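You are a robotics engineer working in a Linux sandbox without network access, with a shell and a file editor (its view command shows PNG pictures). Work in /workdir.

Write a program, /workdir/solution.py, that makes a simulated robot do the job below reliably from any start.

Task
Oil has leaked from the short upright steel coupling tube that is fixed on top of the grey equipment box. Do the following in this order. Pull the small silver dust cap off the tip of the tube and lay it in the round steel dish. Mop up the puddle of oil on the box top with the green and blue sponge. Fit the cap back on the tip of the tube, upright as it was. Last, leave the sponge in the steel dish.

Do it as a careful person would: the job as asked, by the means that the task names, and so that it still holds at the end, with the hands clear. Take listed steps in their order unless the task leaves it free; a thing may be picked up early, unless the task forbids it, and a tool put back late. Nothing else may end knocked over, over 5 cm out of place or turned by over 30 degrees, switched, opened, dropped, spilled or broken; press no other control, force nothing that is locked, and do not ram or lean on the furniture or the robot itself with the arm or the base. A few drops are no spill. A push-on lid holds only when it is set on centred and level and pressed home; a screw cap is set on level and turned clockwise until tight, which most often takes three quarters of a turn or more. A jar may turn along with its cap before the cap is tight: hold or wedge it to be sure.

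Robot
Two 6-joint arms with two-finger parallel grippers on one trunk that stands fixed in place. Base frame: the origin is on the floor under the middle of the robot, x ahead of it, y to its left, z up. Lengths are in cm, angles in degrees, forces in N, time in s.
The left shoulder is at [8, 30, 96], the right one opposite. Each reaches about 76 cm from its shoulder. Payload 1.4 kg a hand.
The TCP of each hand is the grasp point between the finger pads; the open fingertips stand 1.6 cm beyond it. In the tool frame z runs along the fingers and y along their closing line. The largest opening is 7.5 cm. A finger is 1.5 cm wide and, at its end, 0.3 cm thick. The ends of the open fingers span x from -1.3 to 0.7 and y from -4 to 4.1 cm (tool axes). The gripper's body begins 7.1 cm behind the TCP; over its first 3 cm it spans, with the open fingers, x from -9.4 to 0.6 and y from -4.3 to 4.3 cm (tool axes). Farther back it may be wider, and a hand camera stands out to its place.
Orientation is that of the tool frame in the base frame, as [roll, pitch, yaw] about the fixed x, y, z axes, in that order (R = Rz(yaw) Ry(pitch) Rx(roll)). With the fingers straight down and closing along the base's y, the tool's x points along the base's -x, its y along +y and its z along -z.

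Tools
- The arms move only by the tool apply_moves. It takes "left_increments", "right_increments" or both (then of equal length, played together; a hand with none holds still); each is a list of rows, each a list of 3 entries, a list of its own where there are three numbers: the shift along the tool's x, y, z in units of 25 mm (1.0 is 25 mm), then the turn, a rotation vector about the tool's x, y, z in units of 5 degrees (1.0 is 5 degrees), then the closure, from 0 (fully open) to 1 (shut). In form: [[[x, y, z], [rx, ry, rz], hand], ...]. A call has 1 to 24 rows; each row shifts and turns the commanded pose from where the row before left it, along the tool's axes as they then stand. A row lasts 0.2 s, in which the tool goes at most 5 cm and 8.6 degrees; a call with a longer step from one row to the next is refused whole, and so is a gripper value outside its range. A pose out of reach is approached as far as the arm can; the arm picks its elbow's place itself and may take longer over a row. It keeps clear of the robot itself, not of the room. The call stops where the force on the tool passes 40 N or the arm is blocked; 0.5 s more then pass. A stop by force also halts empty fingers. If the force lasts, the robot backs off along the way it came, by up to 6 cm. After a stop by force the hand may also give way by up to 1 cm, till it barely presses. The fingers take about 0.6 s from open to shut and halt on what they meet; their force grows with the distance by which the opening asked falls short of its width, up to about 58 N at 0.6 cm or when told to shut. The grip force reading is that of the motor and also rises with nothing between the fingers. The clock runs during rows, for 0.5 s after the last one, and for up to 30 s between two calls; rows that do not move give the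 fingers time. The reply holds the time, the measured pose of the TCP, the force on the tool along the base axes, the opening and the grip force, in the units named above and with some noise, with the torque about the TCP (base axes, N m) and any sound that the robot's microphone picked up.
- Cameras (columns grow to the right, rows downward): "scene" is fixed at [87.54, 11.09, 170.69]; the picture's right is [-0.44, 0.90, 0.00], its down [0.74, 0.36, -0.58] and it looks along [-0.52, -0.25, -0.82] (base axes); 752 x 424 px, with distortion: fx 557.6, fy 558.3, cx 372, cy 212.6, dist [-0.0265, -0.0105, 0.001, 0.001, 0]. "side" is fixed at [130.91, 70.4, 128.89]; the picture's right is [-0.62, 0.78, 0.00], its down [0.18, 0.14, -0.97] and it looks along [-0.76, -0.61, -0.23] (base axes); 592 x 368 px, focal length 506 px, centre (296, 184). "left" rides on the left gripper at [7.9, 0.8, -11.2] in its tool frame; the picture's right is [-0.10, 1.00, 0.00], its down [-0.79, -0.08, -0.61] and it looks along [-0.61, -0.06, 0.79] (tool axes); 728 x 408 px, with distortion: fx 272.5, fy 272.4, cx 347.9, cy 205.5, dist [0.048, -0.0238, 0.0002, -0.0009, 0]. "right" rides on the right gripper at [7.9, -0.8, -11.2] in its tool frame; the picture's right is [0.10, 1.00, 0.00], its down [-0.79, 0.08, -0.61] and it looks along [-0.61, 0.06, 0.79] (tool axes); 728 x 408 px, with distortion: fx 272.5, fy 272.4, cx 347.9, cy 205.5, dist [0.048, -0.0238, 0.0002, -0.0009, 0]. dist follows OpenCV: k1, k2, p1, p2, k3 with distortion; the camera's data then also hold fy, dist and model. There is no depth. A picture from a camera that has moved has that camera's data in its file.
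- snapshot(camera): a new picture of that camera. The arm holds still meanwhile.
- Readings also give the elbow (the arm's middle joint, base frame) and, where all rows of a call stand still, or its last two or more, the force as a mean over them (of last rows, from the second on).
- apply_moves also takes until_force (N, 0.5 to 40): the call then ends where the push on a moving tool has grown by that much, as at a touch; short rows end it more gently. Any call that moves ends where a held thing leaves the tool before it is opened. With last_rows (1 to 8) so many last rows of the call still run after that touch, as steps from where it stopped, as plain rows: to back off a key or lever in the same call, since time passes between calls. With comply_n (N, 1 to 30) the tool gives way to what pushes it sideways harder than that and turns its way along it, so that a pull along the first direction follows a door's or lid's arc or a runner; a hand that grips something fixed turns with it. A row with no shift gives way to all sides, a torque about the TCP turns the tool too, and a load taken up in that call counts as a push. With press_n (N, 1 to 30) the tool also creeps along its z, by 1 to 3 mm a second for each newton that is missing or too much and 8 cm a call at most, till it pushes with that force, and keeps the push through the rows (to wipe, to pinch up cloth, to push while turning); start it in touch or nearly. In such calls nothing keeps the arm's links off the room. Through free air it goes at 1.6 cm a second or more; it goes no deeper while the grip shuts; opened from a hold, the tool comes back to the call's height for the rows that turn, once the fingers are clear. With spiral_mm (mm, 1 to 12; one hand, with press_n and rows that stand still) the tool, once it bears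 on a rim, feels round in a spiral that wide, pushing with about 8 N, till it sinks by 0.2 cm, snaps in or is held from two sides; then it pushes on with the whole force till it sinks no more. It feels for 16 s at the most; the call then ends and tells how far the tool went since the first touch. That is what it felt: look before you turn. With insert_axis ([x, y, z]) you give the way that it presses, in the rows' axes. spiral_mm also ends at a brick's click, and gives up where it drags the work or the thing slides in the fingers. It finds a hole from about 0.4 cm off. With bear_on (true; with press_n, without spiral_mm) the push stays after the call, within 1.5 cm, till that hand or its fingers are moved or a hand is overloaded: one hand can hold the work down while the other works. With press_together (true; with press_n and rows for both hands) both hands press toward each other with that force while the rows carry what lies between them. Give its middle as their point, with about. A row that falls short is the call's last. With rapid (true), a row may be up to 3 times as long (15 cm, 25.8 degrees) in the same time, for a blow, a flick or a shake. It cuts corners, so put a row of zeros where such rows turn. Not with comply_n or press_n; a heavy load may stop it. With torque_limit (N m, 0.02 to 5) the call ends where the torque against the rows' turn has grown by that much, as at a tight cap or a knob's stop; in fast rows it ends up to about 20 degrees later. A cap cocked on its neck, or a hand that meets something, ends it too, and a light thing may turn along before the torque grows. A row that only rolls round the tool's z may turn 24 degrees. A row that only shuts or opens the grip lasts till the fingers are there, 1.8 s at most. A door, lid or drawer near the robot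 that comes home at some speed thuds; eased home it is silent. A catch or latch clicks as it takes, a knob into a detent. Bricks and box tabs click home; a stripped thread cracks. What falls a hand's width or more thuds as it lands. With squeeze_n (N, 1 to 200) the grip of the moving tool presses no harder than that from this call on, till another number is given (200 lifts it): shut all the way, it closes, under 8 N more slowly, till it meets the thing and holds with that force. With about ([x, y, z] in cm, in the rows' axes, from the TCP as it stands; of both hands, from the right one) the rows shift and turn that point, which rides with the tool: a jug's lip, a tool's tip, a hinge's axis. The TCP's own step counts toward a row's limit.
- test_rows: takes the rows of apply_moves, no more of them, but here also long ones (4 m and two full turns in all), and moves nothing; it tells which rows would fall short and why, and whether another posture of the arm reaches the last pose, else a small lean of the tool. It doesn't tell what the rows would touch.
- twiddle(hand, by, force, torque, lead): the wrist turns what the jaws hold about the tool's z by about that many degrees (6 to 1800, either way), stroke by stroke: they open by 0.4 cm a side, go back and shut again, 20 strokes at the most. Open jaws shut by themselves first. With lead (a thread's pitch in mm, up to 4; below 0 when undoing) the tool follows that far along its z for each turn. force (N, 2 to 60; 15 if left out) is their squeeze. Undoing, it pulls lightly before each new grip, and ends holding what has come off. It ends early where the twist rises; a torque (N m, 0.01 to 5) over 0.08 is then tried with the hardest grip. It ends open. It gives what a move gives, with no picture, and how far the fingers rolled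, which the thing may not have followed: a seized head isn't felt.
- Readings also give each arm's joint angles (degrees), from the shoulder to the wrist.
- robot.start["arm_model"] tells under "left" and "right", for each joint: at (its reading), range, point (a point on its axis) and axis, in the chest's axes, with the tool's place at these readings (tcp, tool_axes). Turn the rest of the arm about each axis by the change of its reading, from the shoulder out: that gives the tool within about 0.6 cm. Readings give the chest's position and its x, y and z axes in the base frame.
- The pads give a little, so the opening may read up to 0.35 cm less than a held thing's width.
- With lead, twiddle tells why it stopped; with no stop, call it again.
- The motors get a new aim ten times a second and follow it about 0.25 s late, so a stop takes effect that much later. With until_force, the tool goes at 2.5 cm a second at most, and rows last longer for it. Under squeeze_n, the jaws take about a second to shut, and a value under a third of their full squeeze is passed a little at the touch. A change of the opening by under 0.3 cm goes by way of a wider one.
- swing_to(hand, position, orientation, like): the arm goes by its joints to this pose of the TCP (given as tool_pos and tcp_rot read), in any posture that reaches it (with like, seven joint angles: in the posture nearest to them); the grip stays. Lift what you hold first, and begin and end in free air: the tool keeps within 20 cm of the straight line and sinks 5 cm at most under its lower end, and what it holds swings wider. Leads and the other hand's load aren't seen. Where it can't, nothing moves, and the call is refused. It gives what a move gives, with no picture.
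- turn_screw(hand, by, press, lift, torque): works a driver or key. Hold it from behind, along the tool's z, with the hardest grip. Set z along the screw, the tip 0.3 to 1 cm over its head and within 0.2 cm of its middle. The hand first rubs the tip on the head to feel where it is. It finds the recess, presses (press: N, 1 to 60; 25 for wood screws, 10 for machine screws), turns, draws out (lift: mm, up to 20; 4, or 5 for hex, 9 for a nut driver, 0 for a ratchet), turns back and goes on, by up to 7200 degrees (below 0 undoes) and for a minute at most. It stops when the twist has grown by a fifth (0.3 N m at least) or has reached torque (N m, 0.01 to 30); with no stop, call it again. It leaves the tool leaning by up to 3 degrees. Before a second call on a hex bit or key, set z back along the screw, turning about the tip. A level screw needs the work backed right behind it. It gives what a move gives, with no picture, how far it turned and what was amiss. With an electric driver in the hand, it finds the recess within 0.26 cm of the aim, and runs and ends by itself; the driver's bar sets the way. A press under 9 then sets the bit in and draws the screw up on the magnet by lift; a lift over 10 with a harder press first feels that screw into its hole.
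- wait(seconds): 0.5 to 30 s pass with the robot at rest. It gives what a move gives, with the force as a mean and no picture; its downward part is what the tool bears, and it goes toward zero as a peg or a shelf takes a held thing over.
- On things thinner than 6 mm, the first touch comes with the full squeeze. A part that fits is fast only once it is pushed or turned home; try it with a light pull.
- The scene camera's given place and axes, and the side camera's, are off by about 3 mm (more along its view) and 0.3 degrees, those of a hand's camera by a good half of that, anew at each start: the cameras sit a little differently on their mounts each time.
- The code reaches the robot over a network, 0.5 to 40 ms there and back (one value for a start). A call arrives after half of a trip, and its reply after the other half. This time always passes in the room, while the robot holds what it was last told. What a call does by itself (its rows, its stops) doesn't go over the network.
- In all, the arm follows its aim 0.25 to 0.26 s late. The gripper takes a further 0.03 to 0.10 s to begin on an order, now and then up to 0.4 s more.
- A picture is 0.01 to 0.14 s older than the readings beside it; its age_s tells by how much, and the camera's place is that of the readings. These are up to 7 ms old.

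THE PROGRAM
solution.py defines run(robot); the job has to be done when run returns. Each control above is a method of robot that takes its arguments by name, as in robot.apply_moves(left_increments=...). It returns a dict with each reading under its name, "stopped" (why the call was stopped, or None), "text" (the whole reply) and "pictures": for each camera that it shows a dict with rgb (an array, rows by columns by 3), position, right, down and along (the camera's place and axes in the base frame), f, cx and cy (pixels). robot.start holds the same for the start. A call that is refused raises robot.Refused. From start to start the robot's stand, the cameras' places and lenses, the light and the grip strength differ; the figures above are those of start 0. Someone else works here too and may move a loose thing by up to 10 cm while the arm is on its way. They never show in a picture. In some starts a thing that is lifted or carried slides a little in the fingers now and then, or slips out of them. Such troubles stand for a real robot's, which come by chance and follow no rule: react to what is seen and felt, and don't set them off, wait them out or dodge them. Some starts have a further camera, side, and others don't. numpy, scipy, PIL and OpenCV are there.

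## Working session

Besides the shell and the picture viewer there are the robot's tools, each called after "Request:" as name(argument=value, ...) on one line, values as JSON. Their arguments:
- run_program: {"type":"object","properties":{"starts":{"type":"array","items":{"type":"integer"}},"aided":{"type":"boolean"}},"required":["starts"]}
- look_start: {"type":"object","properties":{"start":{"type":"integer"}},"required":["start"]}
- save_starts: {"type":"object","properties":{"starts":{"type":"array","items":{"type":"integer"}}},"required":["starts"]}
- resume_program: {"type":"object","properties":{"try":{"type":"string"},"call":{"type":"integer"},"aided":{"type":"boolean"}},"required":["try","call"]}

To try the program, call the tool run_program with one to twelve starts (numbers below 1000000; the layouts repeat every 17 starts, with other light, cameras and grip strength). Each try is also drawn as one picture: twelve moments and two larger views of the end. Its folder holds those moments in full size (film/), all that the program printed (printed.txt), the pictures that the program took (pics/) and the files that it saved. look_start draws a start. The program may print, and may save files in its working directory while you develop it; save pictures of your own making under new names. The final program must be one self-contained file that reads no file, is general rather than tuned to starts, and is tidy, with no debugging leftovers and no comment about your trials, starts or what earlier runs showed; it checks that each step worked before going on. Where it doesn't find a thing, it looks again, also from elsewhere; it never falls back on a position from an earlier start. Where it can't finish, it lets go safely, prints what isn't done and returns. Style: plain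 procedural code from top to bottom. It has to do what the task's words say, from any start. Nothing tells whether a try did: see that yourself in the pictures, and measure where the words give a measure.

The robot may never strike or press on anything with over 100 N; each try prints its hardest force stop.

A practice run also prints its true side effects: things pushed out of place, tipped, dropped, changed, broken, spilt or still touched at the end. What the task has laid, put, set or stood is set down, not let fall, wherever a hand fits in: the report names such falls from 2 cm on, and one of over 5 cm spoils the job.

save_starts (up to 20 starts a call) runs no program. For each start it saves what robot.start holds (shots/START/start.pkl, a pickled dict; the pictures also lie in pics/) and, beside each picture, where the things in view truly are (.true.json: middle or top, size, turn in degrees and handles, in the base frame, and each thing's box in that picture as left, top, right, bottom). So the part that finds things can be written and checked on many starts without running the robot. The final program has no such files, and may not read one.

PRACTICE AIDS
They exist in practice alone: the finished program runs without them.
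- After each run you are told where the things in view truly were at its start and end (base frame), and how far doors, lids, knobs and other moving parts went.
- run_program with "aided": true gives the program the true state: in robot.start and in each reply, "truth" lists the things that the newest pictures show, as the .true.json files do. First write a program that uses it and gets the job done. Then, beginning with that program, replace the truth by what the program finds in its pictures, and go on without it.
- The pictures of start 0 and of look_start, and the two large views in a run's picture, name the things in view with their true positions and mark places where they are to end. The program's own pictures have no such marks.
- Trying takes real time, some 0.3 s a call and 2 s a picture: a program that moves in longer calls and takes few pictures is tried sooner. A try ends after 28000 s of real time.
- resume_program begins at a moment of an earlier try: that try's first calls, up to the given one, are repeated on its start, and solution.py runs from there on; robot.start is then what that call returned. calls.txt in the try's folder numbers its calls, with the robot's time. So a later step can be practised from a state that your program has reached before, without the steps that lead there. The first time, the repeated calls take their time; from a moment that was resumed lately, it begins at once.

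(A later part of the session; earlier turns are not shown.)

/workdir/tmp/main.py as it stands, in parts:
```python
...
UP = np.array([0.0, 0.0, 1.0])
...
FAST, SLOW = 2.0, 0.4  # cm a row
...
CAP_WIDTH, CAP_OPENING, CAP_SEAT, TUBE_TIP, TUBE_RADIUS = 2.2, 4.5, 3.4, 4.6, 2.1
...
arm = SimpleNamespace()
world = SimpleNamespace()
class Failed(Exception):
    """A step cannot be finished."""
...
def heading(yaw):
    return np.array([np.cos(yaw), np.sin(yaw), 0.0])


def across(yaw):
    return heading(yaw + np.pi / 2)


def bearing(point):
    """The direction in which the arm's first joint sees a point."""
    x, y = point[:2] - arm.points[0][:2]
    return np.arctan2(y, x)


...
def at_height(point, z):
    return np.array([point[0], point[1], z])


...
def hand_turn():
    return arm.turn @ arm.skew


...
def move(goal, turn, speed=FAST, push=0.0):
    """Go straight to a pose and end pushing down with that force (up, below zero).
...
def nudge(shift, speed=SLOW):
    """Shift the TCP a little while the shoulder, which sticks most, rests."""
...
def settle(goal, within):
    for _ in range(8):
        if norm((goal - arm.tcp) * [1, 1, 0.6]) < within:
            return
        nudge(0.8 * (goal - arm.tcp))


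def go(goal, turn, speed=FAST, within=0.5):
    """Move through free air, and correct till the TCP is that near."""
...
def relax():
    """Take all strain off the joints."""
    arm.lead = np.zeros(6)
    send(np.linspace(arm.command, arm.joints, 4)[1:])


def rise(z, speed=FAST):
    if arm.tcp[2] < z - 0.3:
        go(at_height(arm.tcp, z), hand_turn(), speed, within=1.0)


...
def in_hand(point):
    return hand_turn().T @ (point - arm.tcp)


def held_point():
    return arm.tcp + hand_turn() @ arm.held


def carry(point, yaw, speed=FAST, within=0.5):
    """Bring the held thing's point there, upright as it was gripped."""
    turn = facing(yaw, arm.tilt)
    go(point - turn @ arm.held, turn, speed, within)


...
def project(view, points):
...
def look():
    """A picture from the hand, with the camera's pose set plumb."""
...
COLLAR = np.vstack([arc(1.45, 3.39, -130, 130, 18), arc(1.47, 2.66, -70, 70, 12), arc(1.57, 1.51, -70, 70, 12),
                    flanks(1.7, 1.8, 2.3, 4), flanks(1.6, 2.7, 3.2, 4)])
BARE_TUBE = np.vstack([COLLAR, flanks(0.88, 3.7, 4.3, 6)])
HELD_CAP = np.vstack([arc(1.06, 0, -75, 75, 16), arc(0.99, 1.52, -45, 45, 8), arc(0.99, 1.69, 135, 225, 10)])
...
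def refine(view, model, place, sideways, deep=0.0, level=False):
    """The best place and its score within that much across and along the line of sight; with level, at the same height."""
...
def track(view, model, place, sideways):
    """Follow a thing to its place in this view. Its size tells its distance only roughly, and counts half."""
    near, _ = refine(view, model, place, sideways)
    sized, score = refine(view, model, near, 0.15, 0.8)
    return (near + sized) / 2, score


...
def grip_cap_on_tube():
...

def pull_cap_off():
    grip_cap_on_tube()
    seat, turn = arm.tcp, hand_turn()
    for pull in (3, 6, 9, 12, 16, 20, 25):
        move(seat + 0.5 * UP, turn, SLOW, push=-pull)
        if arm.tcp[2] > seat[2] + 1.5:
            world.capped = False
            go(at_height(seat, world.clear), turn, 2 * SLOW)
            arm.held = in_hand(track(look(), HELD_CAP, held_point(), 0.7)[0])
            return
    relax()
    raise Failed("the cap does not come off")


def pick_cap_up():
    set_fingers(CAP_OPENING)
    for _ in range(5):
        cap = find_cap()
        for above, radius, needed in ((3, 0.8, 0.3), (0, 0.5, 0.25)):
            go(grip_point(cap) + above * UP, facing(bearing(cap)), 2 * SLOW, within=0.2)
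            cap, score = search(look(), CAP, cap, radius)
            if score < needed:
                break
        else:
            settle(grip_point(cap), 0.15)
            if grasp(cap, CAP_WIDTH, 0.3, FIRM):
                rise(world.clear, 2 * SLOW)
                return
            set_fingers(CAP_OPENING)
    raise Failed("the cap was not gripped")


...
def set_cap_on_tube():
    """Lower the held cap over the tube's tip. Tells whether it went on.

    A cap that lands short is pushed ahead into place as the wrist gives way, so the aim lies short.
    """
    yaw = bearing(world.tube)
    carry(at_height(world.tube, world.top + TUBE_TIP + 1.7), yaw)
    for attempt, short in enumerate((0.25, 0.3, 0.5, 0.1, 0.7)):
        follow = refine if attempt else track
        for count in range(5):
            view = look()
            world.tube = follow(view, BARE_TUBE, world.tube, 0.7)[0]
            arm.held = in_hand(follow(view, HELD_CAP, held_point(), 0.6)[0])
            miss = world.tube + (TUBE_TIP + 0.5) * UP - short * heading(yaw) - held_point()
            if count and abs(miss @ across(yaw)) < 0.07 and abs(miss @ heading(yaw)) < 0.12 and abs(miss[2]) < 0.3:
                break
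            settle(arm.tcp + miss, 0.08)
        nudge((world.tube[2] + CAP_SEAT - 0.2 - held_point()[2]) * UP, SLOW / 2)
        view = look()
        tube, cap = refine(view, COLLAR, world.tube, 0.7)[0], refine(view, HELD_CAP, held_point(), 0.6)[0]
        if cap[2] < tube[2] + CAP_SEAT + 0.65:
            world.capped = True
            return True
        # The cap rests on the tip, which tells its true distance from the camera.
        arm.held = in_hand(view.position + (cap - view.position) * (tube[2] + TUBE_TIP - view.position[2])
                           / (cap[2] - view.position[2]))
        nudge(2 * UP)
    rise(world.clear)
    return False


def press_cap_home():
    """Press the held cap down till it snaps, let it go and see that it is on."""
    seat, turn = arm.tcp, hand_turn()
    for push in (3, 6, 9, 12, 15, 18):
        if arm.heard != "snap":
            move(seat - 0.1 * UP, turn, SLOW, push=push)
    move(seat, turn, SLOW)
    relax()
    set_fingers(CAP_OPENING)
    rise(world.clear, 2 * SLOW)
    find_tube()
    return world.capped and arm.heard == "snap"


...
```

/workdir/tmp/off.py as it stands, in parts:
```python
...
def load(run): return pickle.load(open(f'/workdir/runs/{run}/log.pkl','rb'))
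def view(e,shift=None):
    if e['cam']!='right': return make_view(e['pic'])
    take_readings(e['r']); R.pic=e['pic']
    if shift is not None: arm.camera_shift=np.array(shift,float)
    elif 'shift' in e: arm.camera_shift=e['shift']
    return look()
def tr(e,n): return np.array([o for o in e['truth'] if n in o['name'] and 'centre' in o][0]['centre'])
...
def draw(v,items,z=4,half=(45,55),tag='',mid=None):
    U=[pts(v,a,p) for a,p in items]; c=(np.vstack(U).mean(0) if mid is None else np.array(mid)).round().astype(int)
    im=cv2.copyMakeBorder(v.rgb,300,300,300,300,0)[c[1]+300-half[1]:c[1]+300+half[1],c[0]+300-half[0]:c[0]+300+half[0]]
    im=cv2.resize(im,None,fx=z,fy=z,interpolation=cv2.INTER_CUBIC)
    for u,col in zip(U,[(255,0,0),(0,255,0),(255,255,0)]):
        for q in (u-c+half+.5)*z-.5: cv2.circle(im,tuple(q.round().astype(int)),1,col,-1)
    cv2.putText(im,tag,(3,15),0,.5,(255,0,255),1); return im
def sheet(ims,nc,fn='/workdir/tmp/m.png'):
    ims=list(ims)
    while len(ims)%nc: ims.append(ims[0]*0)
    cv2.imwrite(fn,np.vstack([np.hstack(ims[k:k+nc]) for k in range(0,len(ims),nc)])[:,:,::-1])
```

```bash
cd /workdir && sed -n '/== pick_cap_up/,/== press_cap_home/p' runs/013_start25/trace.txt | sed 's/sponge.*//' | grep -v "^    move\|^    nudge" | cut -c1-170 | sed -n '12,75p'
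```

```text
    search ['CAP'] -> ([43.92  9.35 88.11], 0.60)
      #86 t161.4 [43.22, 8.92, 92.92] [179.0, 28.3, -134.2] gap 4.45/0.1  cap[43.5, 10.0, 88.8]/0 
      #87 t162.4 [43.57, 8.69, 92.96] [179.0, 28.4, -134.7] gap 4.45/0.1  cap[43.5, 10.0, 88.8]/0 
      #88 t163.3 [43.52, 8.97, 93.25] [179.1, 28.9, -134.2] gap 4.45/0.0  cap[43.5, 10.0, 88.8]/0 
    shot 21 right pick_cap_up<fit_cap_back
    search ['CAP'] -> ([43.79  9.53 88.11], 0.56)
      #90 t165.6 [43.38, 8.93, 89.96] [179.1, 28.8, -134.3] gap 4.45/0.1  cap[43.5, 10.0, 88.8]/0 
      #91 t166.5 [43.38, 9.13, 90.56] [179.1, 29.0, -134.0] gap 4.45/0.1  cap[43.5, 10.0, 88.8]/0 
      #92 t167.5 [43.4, 9.08, 90.19] [179.1, 29.1, -134.1] gap 4.45/0.1  cap[43.5, 10.0, 88.8]/0 
    shot 22 right pick_cap_up<fit_cap_back
    search ['CAP'] -> ([43.73  9.48 88.11], 0.51)
      #94 t169.6 [43.35, 9.02, 89.85] [179.1, 28.9, -134.0] gap 2.2/35.4  cap[43.7, 10.0, 88.9]/0 
    grasp [] -> True
      #95 t172.3 [43.21, 8.78, 94.03] [179.1, 28.3, -134.0] gap 2.2/35.7  cap[43.5, 9.8, 93.0]/1 
== set_cap_on_tube
      #96 t177.7 [54.22, -21.35, 94.07] [178.9, 28.5, -169.8] gap 2.2/35.4  cap[54.9, -20.9, 93.4]/0 
      #97 t178.8 [54.41, -21.72, 94.04] [178.9, 28.6, -170.3] gap 2.2/35.1  cap[55.1, -21.3, 93.4]/0 
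    shot 23 right set_cap_on_tube<fit_cap_back
    track ['BARE_TUBE'] -> ([ 55.17 -21.69  86.4 ], 0.67)
    track ['HELD_CAP'] -> ([ 55.08 -21.56  92.39], 0.37)
      #99 t180.1 [54.36, -21.83, 93.78] [178.9, 28.6, -170.5] gap 2.2/35.7  cap[55.1, -21.4, 93.2]/0 
      #100 t181.2 [54.27, -21.86, 93.29] [178.9, 28.4, -170.5] gap 2.2/35.3  cap[55.0, -21.5, 92.6]/0 
      #101 t182.2 [54.26, -21.88, 93.12] [178.9, 28.4, -170.5] gap 2.2/35.5  cap[55.0, -21.5, 92.5]/0 
    shot 24 right set_cap_on_tube<fit_cap_back
    track ['BARE_TUBE'] -> ([ 55.18 -21.71  86.35], 0.66)
    track ['HELD_CAP'] -> ([ 54.65 -21.92  91.57], 0.40)
      #103 t183.2 [54.41, -21.81, 93.14] [178.9, 28.7, -170.5] gap 2.2/35.3  cap[55.1, -21.5, 92.5]/1 
      #104 t184.2 [54.54, -21.64, 92.95] [179.0, 29.3, -170.3] gap 2.2/35.9  cap[55.3, -21.5, 92.3]/1 
    shot 25 right set_cap_on_tube<fit_cap_back
    track ['BARE_TUBE'] -> ([ 55.14 -21.47  86.34], 0.64)
    track ['HELD_CAP'] -> ([ 54.72 -21.7   91.5 ], 0.42)
      #106 t185.2 [54.71, -21.59, 92.95] [179.0, 29.7, -170.3] gap 2.2/34.9  cap[55.5, -21.4, 92.4]/1 
      #107 t186.2 [54.71, -21.55, 92.94] [179.0, 29.7, -170.2] gap 2.2/35.5  cap[55.5, -21.4, 92.4]/1 
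      #108 t187.1 [54.74, -21.54, 92.95] [179.0, 29.8, -170.2] gap 2.2/35.4  cap[55.5, -21.4, 92.4]/1 
      #109 t188.0 [54.74, -21.47, 92.88] [179.0, 29.9, -170.2] gap 2.2/35.2  cap[55.5, -21.3, 92.3]/1 
    shot 26 right set_cap_on_tube<fit_cap_back
    track ['BARE_TUBE'] -> ([ 55.16 -21.43  86.32], 0.64)
    track ['HELD_CAP'] -> ([ 54.59 -21.55  91.52], 0.43)
      #111 t189.1 [55.02, -21.48, 92.87] [179.0, 30.6, -170.2] gap 2.2/35.0  cap[55.8, -21.3, 92.3]/2 
      #112 t190.0 [55.02, -21.36, 92.72] [179.0, 30.7, -170.0] gap 2.2/35.4  cap[55.8, -21.2, 92.1]/2 
    shot 27 right set_cap_on_tube<fit_cap_back
    track ['BARE_TUBE'] -> ([ 55.16 -21.48  86.36], 0.65)
    track ['HELD_CAP'] -> ([ 54.69 -21.57  91.49], 0.44)
      #114 t191.1 [55.23, -21.33, 92.73] [178.9, 31.2, -170.1] gap 2.2/35.3  cap[56.0, -21.1, 92.2]/3 
      #115 t193.8 [56.03, -21.16, 92.48] [178.9, 34.5, -170.1] gap 2.2/35.0  cap[56.8, -21.0, 92.1]/1 
    shot 28 right set_cap_on_tube<fit_cap_back
    refine ['COLLAR'] -> ([ 55.09 -21.47  86.28], 0.64)
    refine ['HELD_CAP'] -> ([ 55.91 -21.46  91.46], 0.42)
      #117 t195.9 [55.23, -21.28, 92.74] [179.0, 31.7, -170.1] gap 2.2/35.3  cap[55.9, -21.1, 92.2]/4 
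    shot 29 right set_cap_on_tube<fit_cap_back
    refine ['BARE_TUBE'] -> ([ 55.13 -21.43  86.34], 0.64)
    refine ['HELD_CAP'] -> ([ 56.08 -21.25  90.56], 0.35)
      #119 t197.6 [54.31, -21.39, 93.28] [178.9, 28.6, -170.1] gap 2.2/35.1  cap[55.0, -21.2, 92.6]/7 
      #120 t198.5 [53.98, -21.59, 93.54] [178.9, 27.6, -170.2] gap 2.2/35.6  cap[54.6, -21.3, 92.9]/8 
      #121 t199.4 [53.98, -21.44, 93.61] [178.8, 27.7, -170.1] gap 2.2/35.1  cap[54.6, -21.3, 93.0]/8 
    shot 30 right set_cap_on_tube<fit_cap_back
    refine ['BARE_TUBE'] -> ([ 55.16 -21.47  86.36], 0.66)
    refine ['HELD_CAP'] -> ([ 54.91 -21.24  91.79], 0.31)
      #123 t200.5 [54.08, -21.66, 93.53] [178.8, 27.8, -170.3] gap 2.2/35.0  cap[54.7, -21.3, 92.9]/8 
      #124 t201.4 [53.91, -21.63, 93.28] [178.9, 27.5, -170.2] gap 2.2/35.1  cap[54.5, -21.3, 92.6]/8 
      #125 t202.4 [53.91, -21.7, 93.29] [178.9, 27.5, -170.3] gap 2.2/35.7  cap[54.5, -21.3, 92.6]/8 
    shot 31 right set_cap_on_tube<fit_cap_back
    refine ['BARE_TUBE'] -> ([ 55.21 -21.67  86.36], 0.62)
    refine ['HELD_CAP'] -> ([ 54.89 -21.74  91.47], 0.29)
```

```bash
cd /workdir/tmp && cat > v1.py <<'E'
from off import *
L=load('013_start25'); ims=[]
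for i in (22,23,24,25,26,27,28,29):
    e=L[i]; v=view(e); w=e['world']
    cap=tr(e,'dust cap')-[0,0,.85]
    tube=refine(v,BARE_TUBE,w['tube'],.7)[0] if i>22 else w['tube']
    off=tube-[55,-21.5,86.6] if i>22 else 0
    mid=project(v,cap+off+[0,0,.3])
    ims.append(draw(v,[(HELD_CAP[:1],cap+off)],z=4,half=(48,60),tag=str(i),mid=mid))
sheet(ims,4)
E
python v1.py
```

```text
(no output)
```

View /workdir/tmp/m.png

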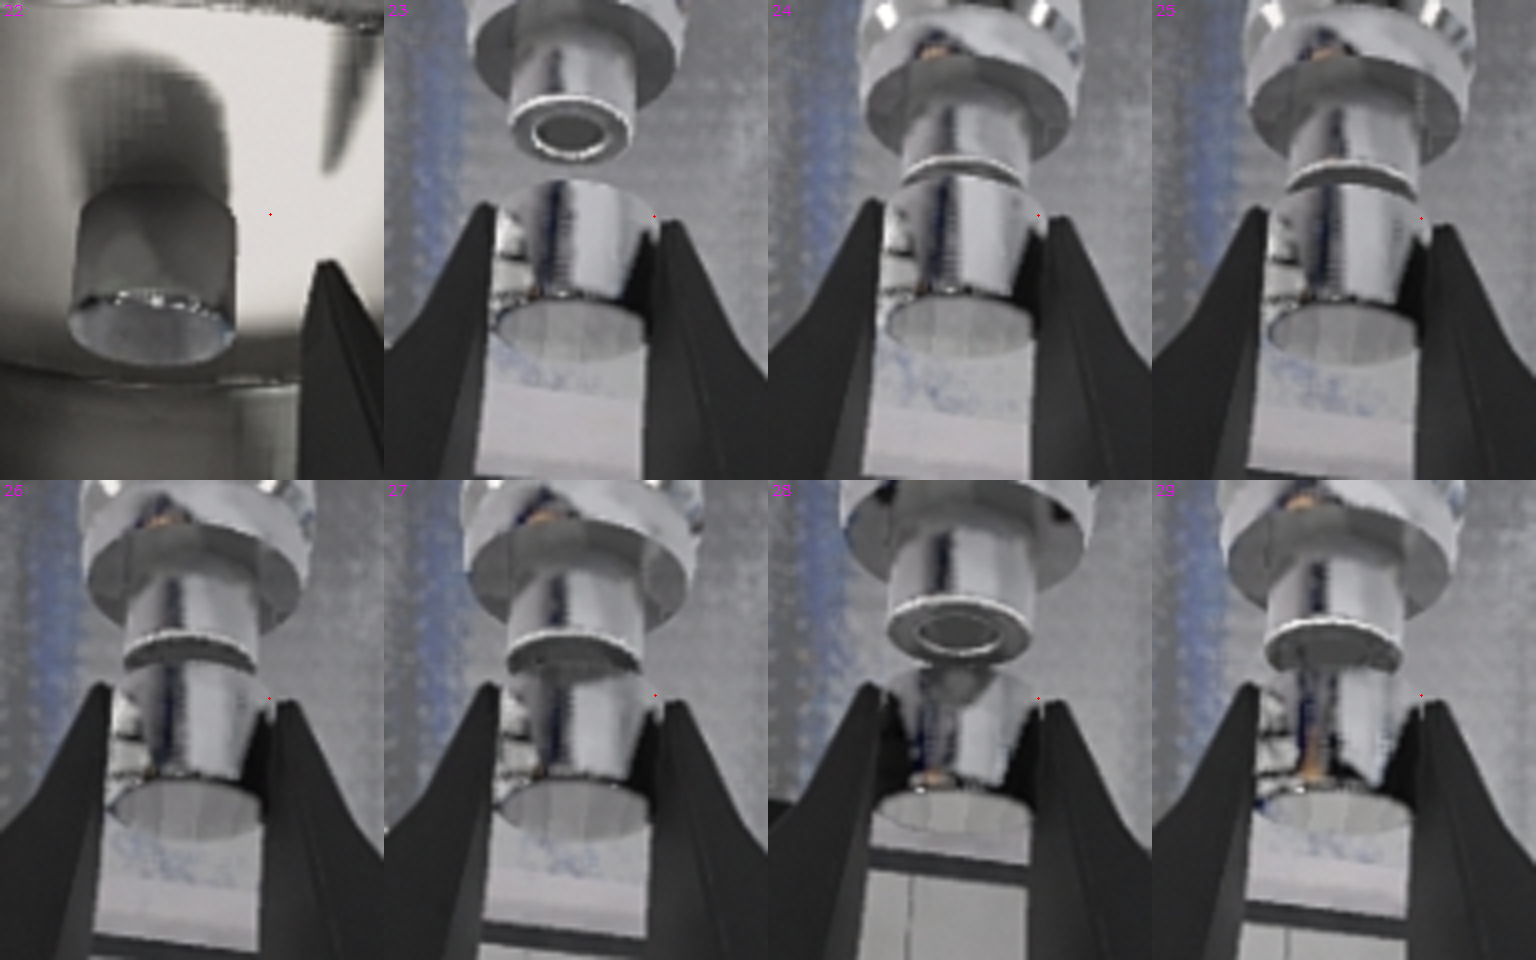

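```bash
cd /workdir/tmp && cat > v2.py <<'E'
from off import *
import glob
rows=[]
for run in sorted(glob.glob('../runs/012*')+glob.glob('../runs/013*')):
    L=load(run[8:]); S=[i for i,e in enumerate(L) if e['tag'].startswith('set_cap_on_tube')]
    if not S: continue
    home=tr(L[2],'dust cap'); 
    e=L[S[0]]; v=view(e); g=e['world']['held']
    arm.held=g; p,sc=track(v,HELD_CAP,held_point(),.6); h=in_hand(p)
    p2,sc2=refine(v,HELD_CAP,held_point(),.6); h2=in_hand(p2)
    T=[]
    for i in S[:4]:
        e=L[i]; v=view(e); cap=tr(e,'dust cap')
        if cap[2]-home[2]<1.35: break
        tube=track(v,BARE_TUBE,e['world']['tube'],.7)[0]
        T.append(in_hand(tube+CAP_SEAT*UP+cap-home))
    t=np.mean(T[1:],0); yaw=bearing(tube); F=np.array([heading(yaw),across(yaw),UP])@hand_turn()
    rows.append(np.r_[F@(g-t),F@(h-t),F@(h2-t),t[1],h[1],g[1]])
    print(run[8:].ljust(12),rows[-1],round(sc,2),len(T),np.std(T[1:],0))
r=np.array(rows); print('mean',r.mean(0)); print('std ',r.std(0))
E
python v2.py
```

```text
012_start11  [-0.04  0.02  0.12 -0.13 -0.01  0.15 -0.05 -0.01  0.1  -0.04 -0.05 -0.02] 0.42 2 [0. 0. 0.]
012_start16  [ 0.01  0.    0.09  0.03  0.03 -0.02 -0.03  0.03  0.01 -0.    0.03 -0.  ] 0.37 2 [0. 0. 0.]
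012_start17  [ 0.16  0.03  0.02 -0.01  0.01  0.02  0.11  0.01 -0.05  0.    0.01  0.04] 0.58 4 [0.02 0.03 0.03]
012_start18  [-0.07 -0.02  0.02 -0.04  0.01  0.03 -0.06  0.01  0.04 -0.04 -0.03 -0.06] 0.43 2 [0. 0. 0.]
012_start19  [ 0.23  0.09  0.01  0.08 -0.07 -0.03  0.18 -0.06 -0.09  0.03 -0.04  0.13] 0.47 2 [0. 0. 0.]
012_start9   [ 0.02 -0.02  0.28 -0.   -0.03  0.03 -0.1  -0.05  0.08 -0.06 -0.09 -0.08] 0.51 3 [0.01 0.02 0.02]
013_start20  [-0.12 -0.1  -0.09 -0.03 -0.08 -0.   -0.05 -0.08  0.01  0.04 -0.04 -0.07] 0.5 2 [0. 0. 0.]
013_start22  [-0.2  -0.02  0.01 -0.11 -0.05  0.1  -0.14 -0.05  0.11 -0.02 -0.07 -0.04] 0.46 4 [0.02 0.02 0.02]
013_start23  [-0.07  0.01  0.02 -0.11 -0.05  0.06 -0.06 -0.04  0.03  0.   -0.05  0.02] 0.49 2 [0. 0. 0.]
013_start24  [ 0.21  0.04  0.12  0.02 -0.08  0.02  0.13 -0.08 -0.04  0.03 -0.05  0.07] 0.57 2 [0. 0. 0.]
013_start25  [-0.31  0.03  0.05 -0.23  0.    0.13 -0.26 -0.    0.15  0.01  0.02  0.05] 0.37 4 [0.03 0.03 0.01]
013_start26  [-0.04  0.02  0.16 -0.08 -0.06  0.12 -0.07 -0.05  0.11  0.02 -0.04  0.04] 0.46 3 [0.03 0.02 0.  ]
013_start27  [ 0.14 -0.01  0.02 -0.03 -0.06  0.05  0.11 -0.05 -0.03  0.03 -0.03  0.02] 0.5 4 [0.01 0.02 0.01]
013_start28  [-0.32 -0.04 -0.01 -0.3  -0.01  0.06 -0.28 -0.01  0.05  0.04  0.03  0.  ] 0.41 2 [0. 0. 0.]
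013_start29  [-0.02 -0.02  0.03 -0.07  0.03  0.07 -0.02  0.04  0.05 -0.06 -0.02 -0.08] 0.49 3 [0.02 0.04 0.01]
013_start30  [-0.04 -0.04  0.05 -0.03 -0.08  0.07 -0.02 -0.09  0.06  0.05 -0.04  0.01] 0.44 4 [0.02 0.01 0.01]
013_start31  [-0.19  0.12  0.13 -0.11 -0.    0.11 -0.17 -0.01  0.14 -0.04 -0.03  0.09] 0.47 2 [0. 0. 0.]
mean [-0.04  0.01  0.06 -0.07 -0.03  0.06 -0.05 -0.03  0.04 -0.   -0.03  0.01]
std  [0.16 0.05 0.08 0.09 0.04 0.05 0.12 0.04 0.07 0.03 0.03 0.06]
```

```bash
cd /workdir && cp tmp/main.py tmp/main_v2.py && python - <<'E'
s=open('tmp/main.py').read()
a=s.index('def pull_cap_off():'); b=s.index('def pick_cap_up():')
s=s[:a]+'''def see_held_cap(view, follow):
    """Note how the cap lies in the hand. The fingers hold it midway between them."""
    arm.held = in_hand(follow(view, HELD_CAP, held_point(), 0.6)[0]) * [1, 0, 1]


def pull_cap_off():
    grip_cap_on_tube()
    seat, turn, arm.heard = arm.tcp, hand_turn(), None
    for pull in (2, 4, 6, 8, 10, 12, 15, 18, 22):
        move(seat + 0.5 * UP, turn, SLOW, push=-pull)
        if arm.heard == "pop" or arm.tcp[2] > seat[2] + 1.5:
            world.capped = False
            relax()
            go(at_height(seat, world.clear), turn, 2 * SLOW)
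            see_held_cap(look(), track)
            return
    relax()
    raise Failed("the cap does not come off")


'''+s[b:]
a=s.index('    yaw = bearing(world.tube)\n    carry(at_height(world.tube, world.top + TUBE_TIP + 1.7)'); b=s.index('def press_cap_home():')
s=s[:a]+'''    yaw = bearing(world.tube)
    for attempt, short in enumerate((0.4, 0.4, 0.2, 0.6, 0.4)):
        follow = refine if attempt else track
        carry(at_height(world.tube, world.top + TUBE_TIP + 2), yaw)
        view = look()
        see_held_cap(view, follow)
        for count in range(5):
            world.tube = follow(view, BARE_TUBE, world.tube, 0.7)[0]
            miss = world.tube + (TUBE_TIP + 0.5) * UP - short * heading(yaw) - held_point()
            if count and abs(miss @ across(yaw)) < 0.06 and abs(miss @ heading(yaw)) < 0.12 and abs(miss[2]) < 0.3:
                break
            settle(arm.tcp + miss, 0.08)
            view = look()
        nudge((world.tube[2] + CAP_SEAT - 0.2 - held_point()[2]) * UP, SLOW / 2)
        view = look()
        tube, sight = refine(view, COLLAR, world.tube, 0.7)[0], held_point() - view.position
        if held_point()[2] < tube[2] + CAP_SEAT + 0.65:
            world.capped = True
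            return True
        # The cap rests on the tip, which tells its true distance from the camera.
        arm.held = in_hand(view.position + sight * (tube[2] + TUBE_TIP - view.position[2]) / sight[2])
        nudge(2.5 * UP)
    rise(world.clear)
    return False


'''+s[b:]
open('tmp/main.py','w').write(s)
E
cat tmp/main.py tmp/dev.py > solution.py; python -c "import solution"
```

```text
(no output)
```

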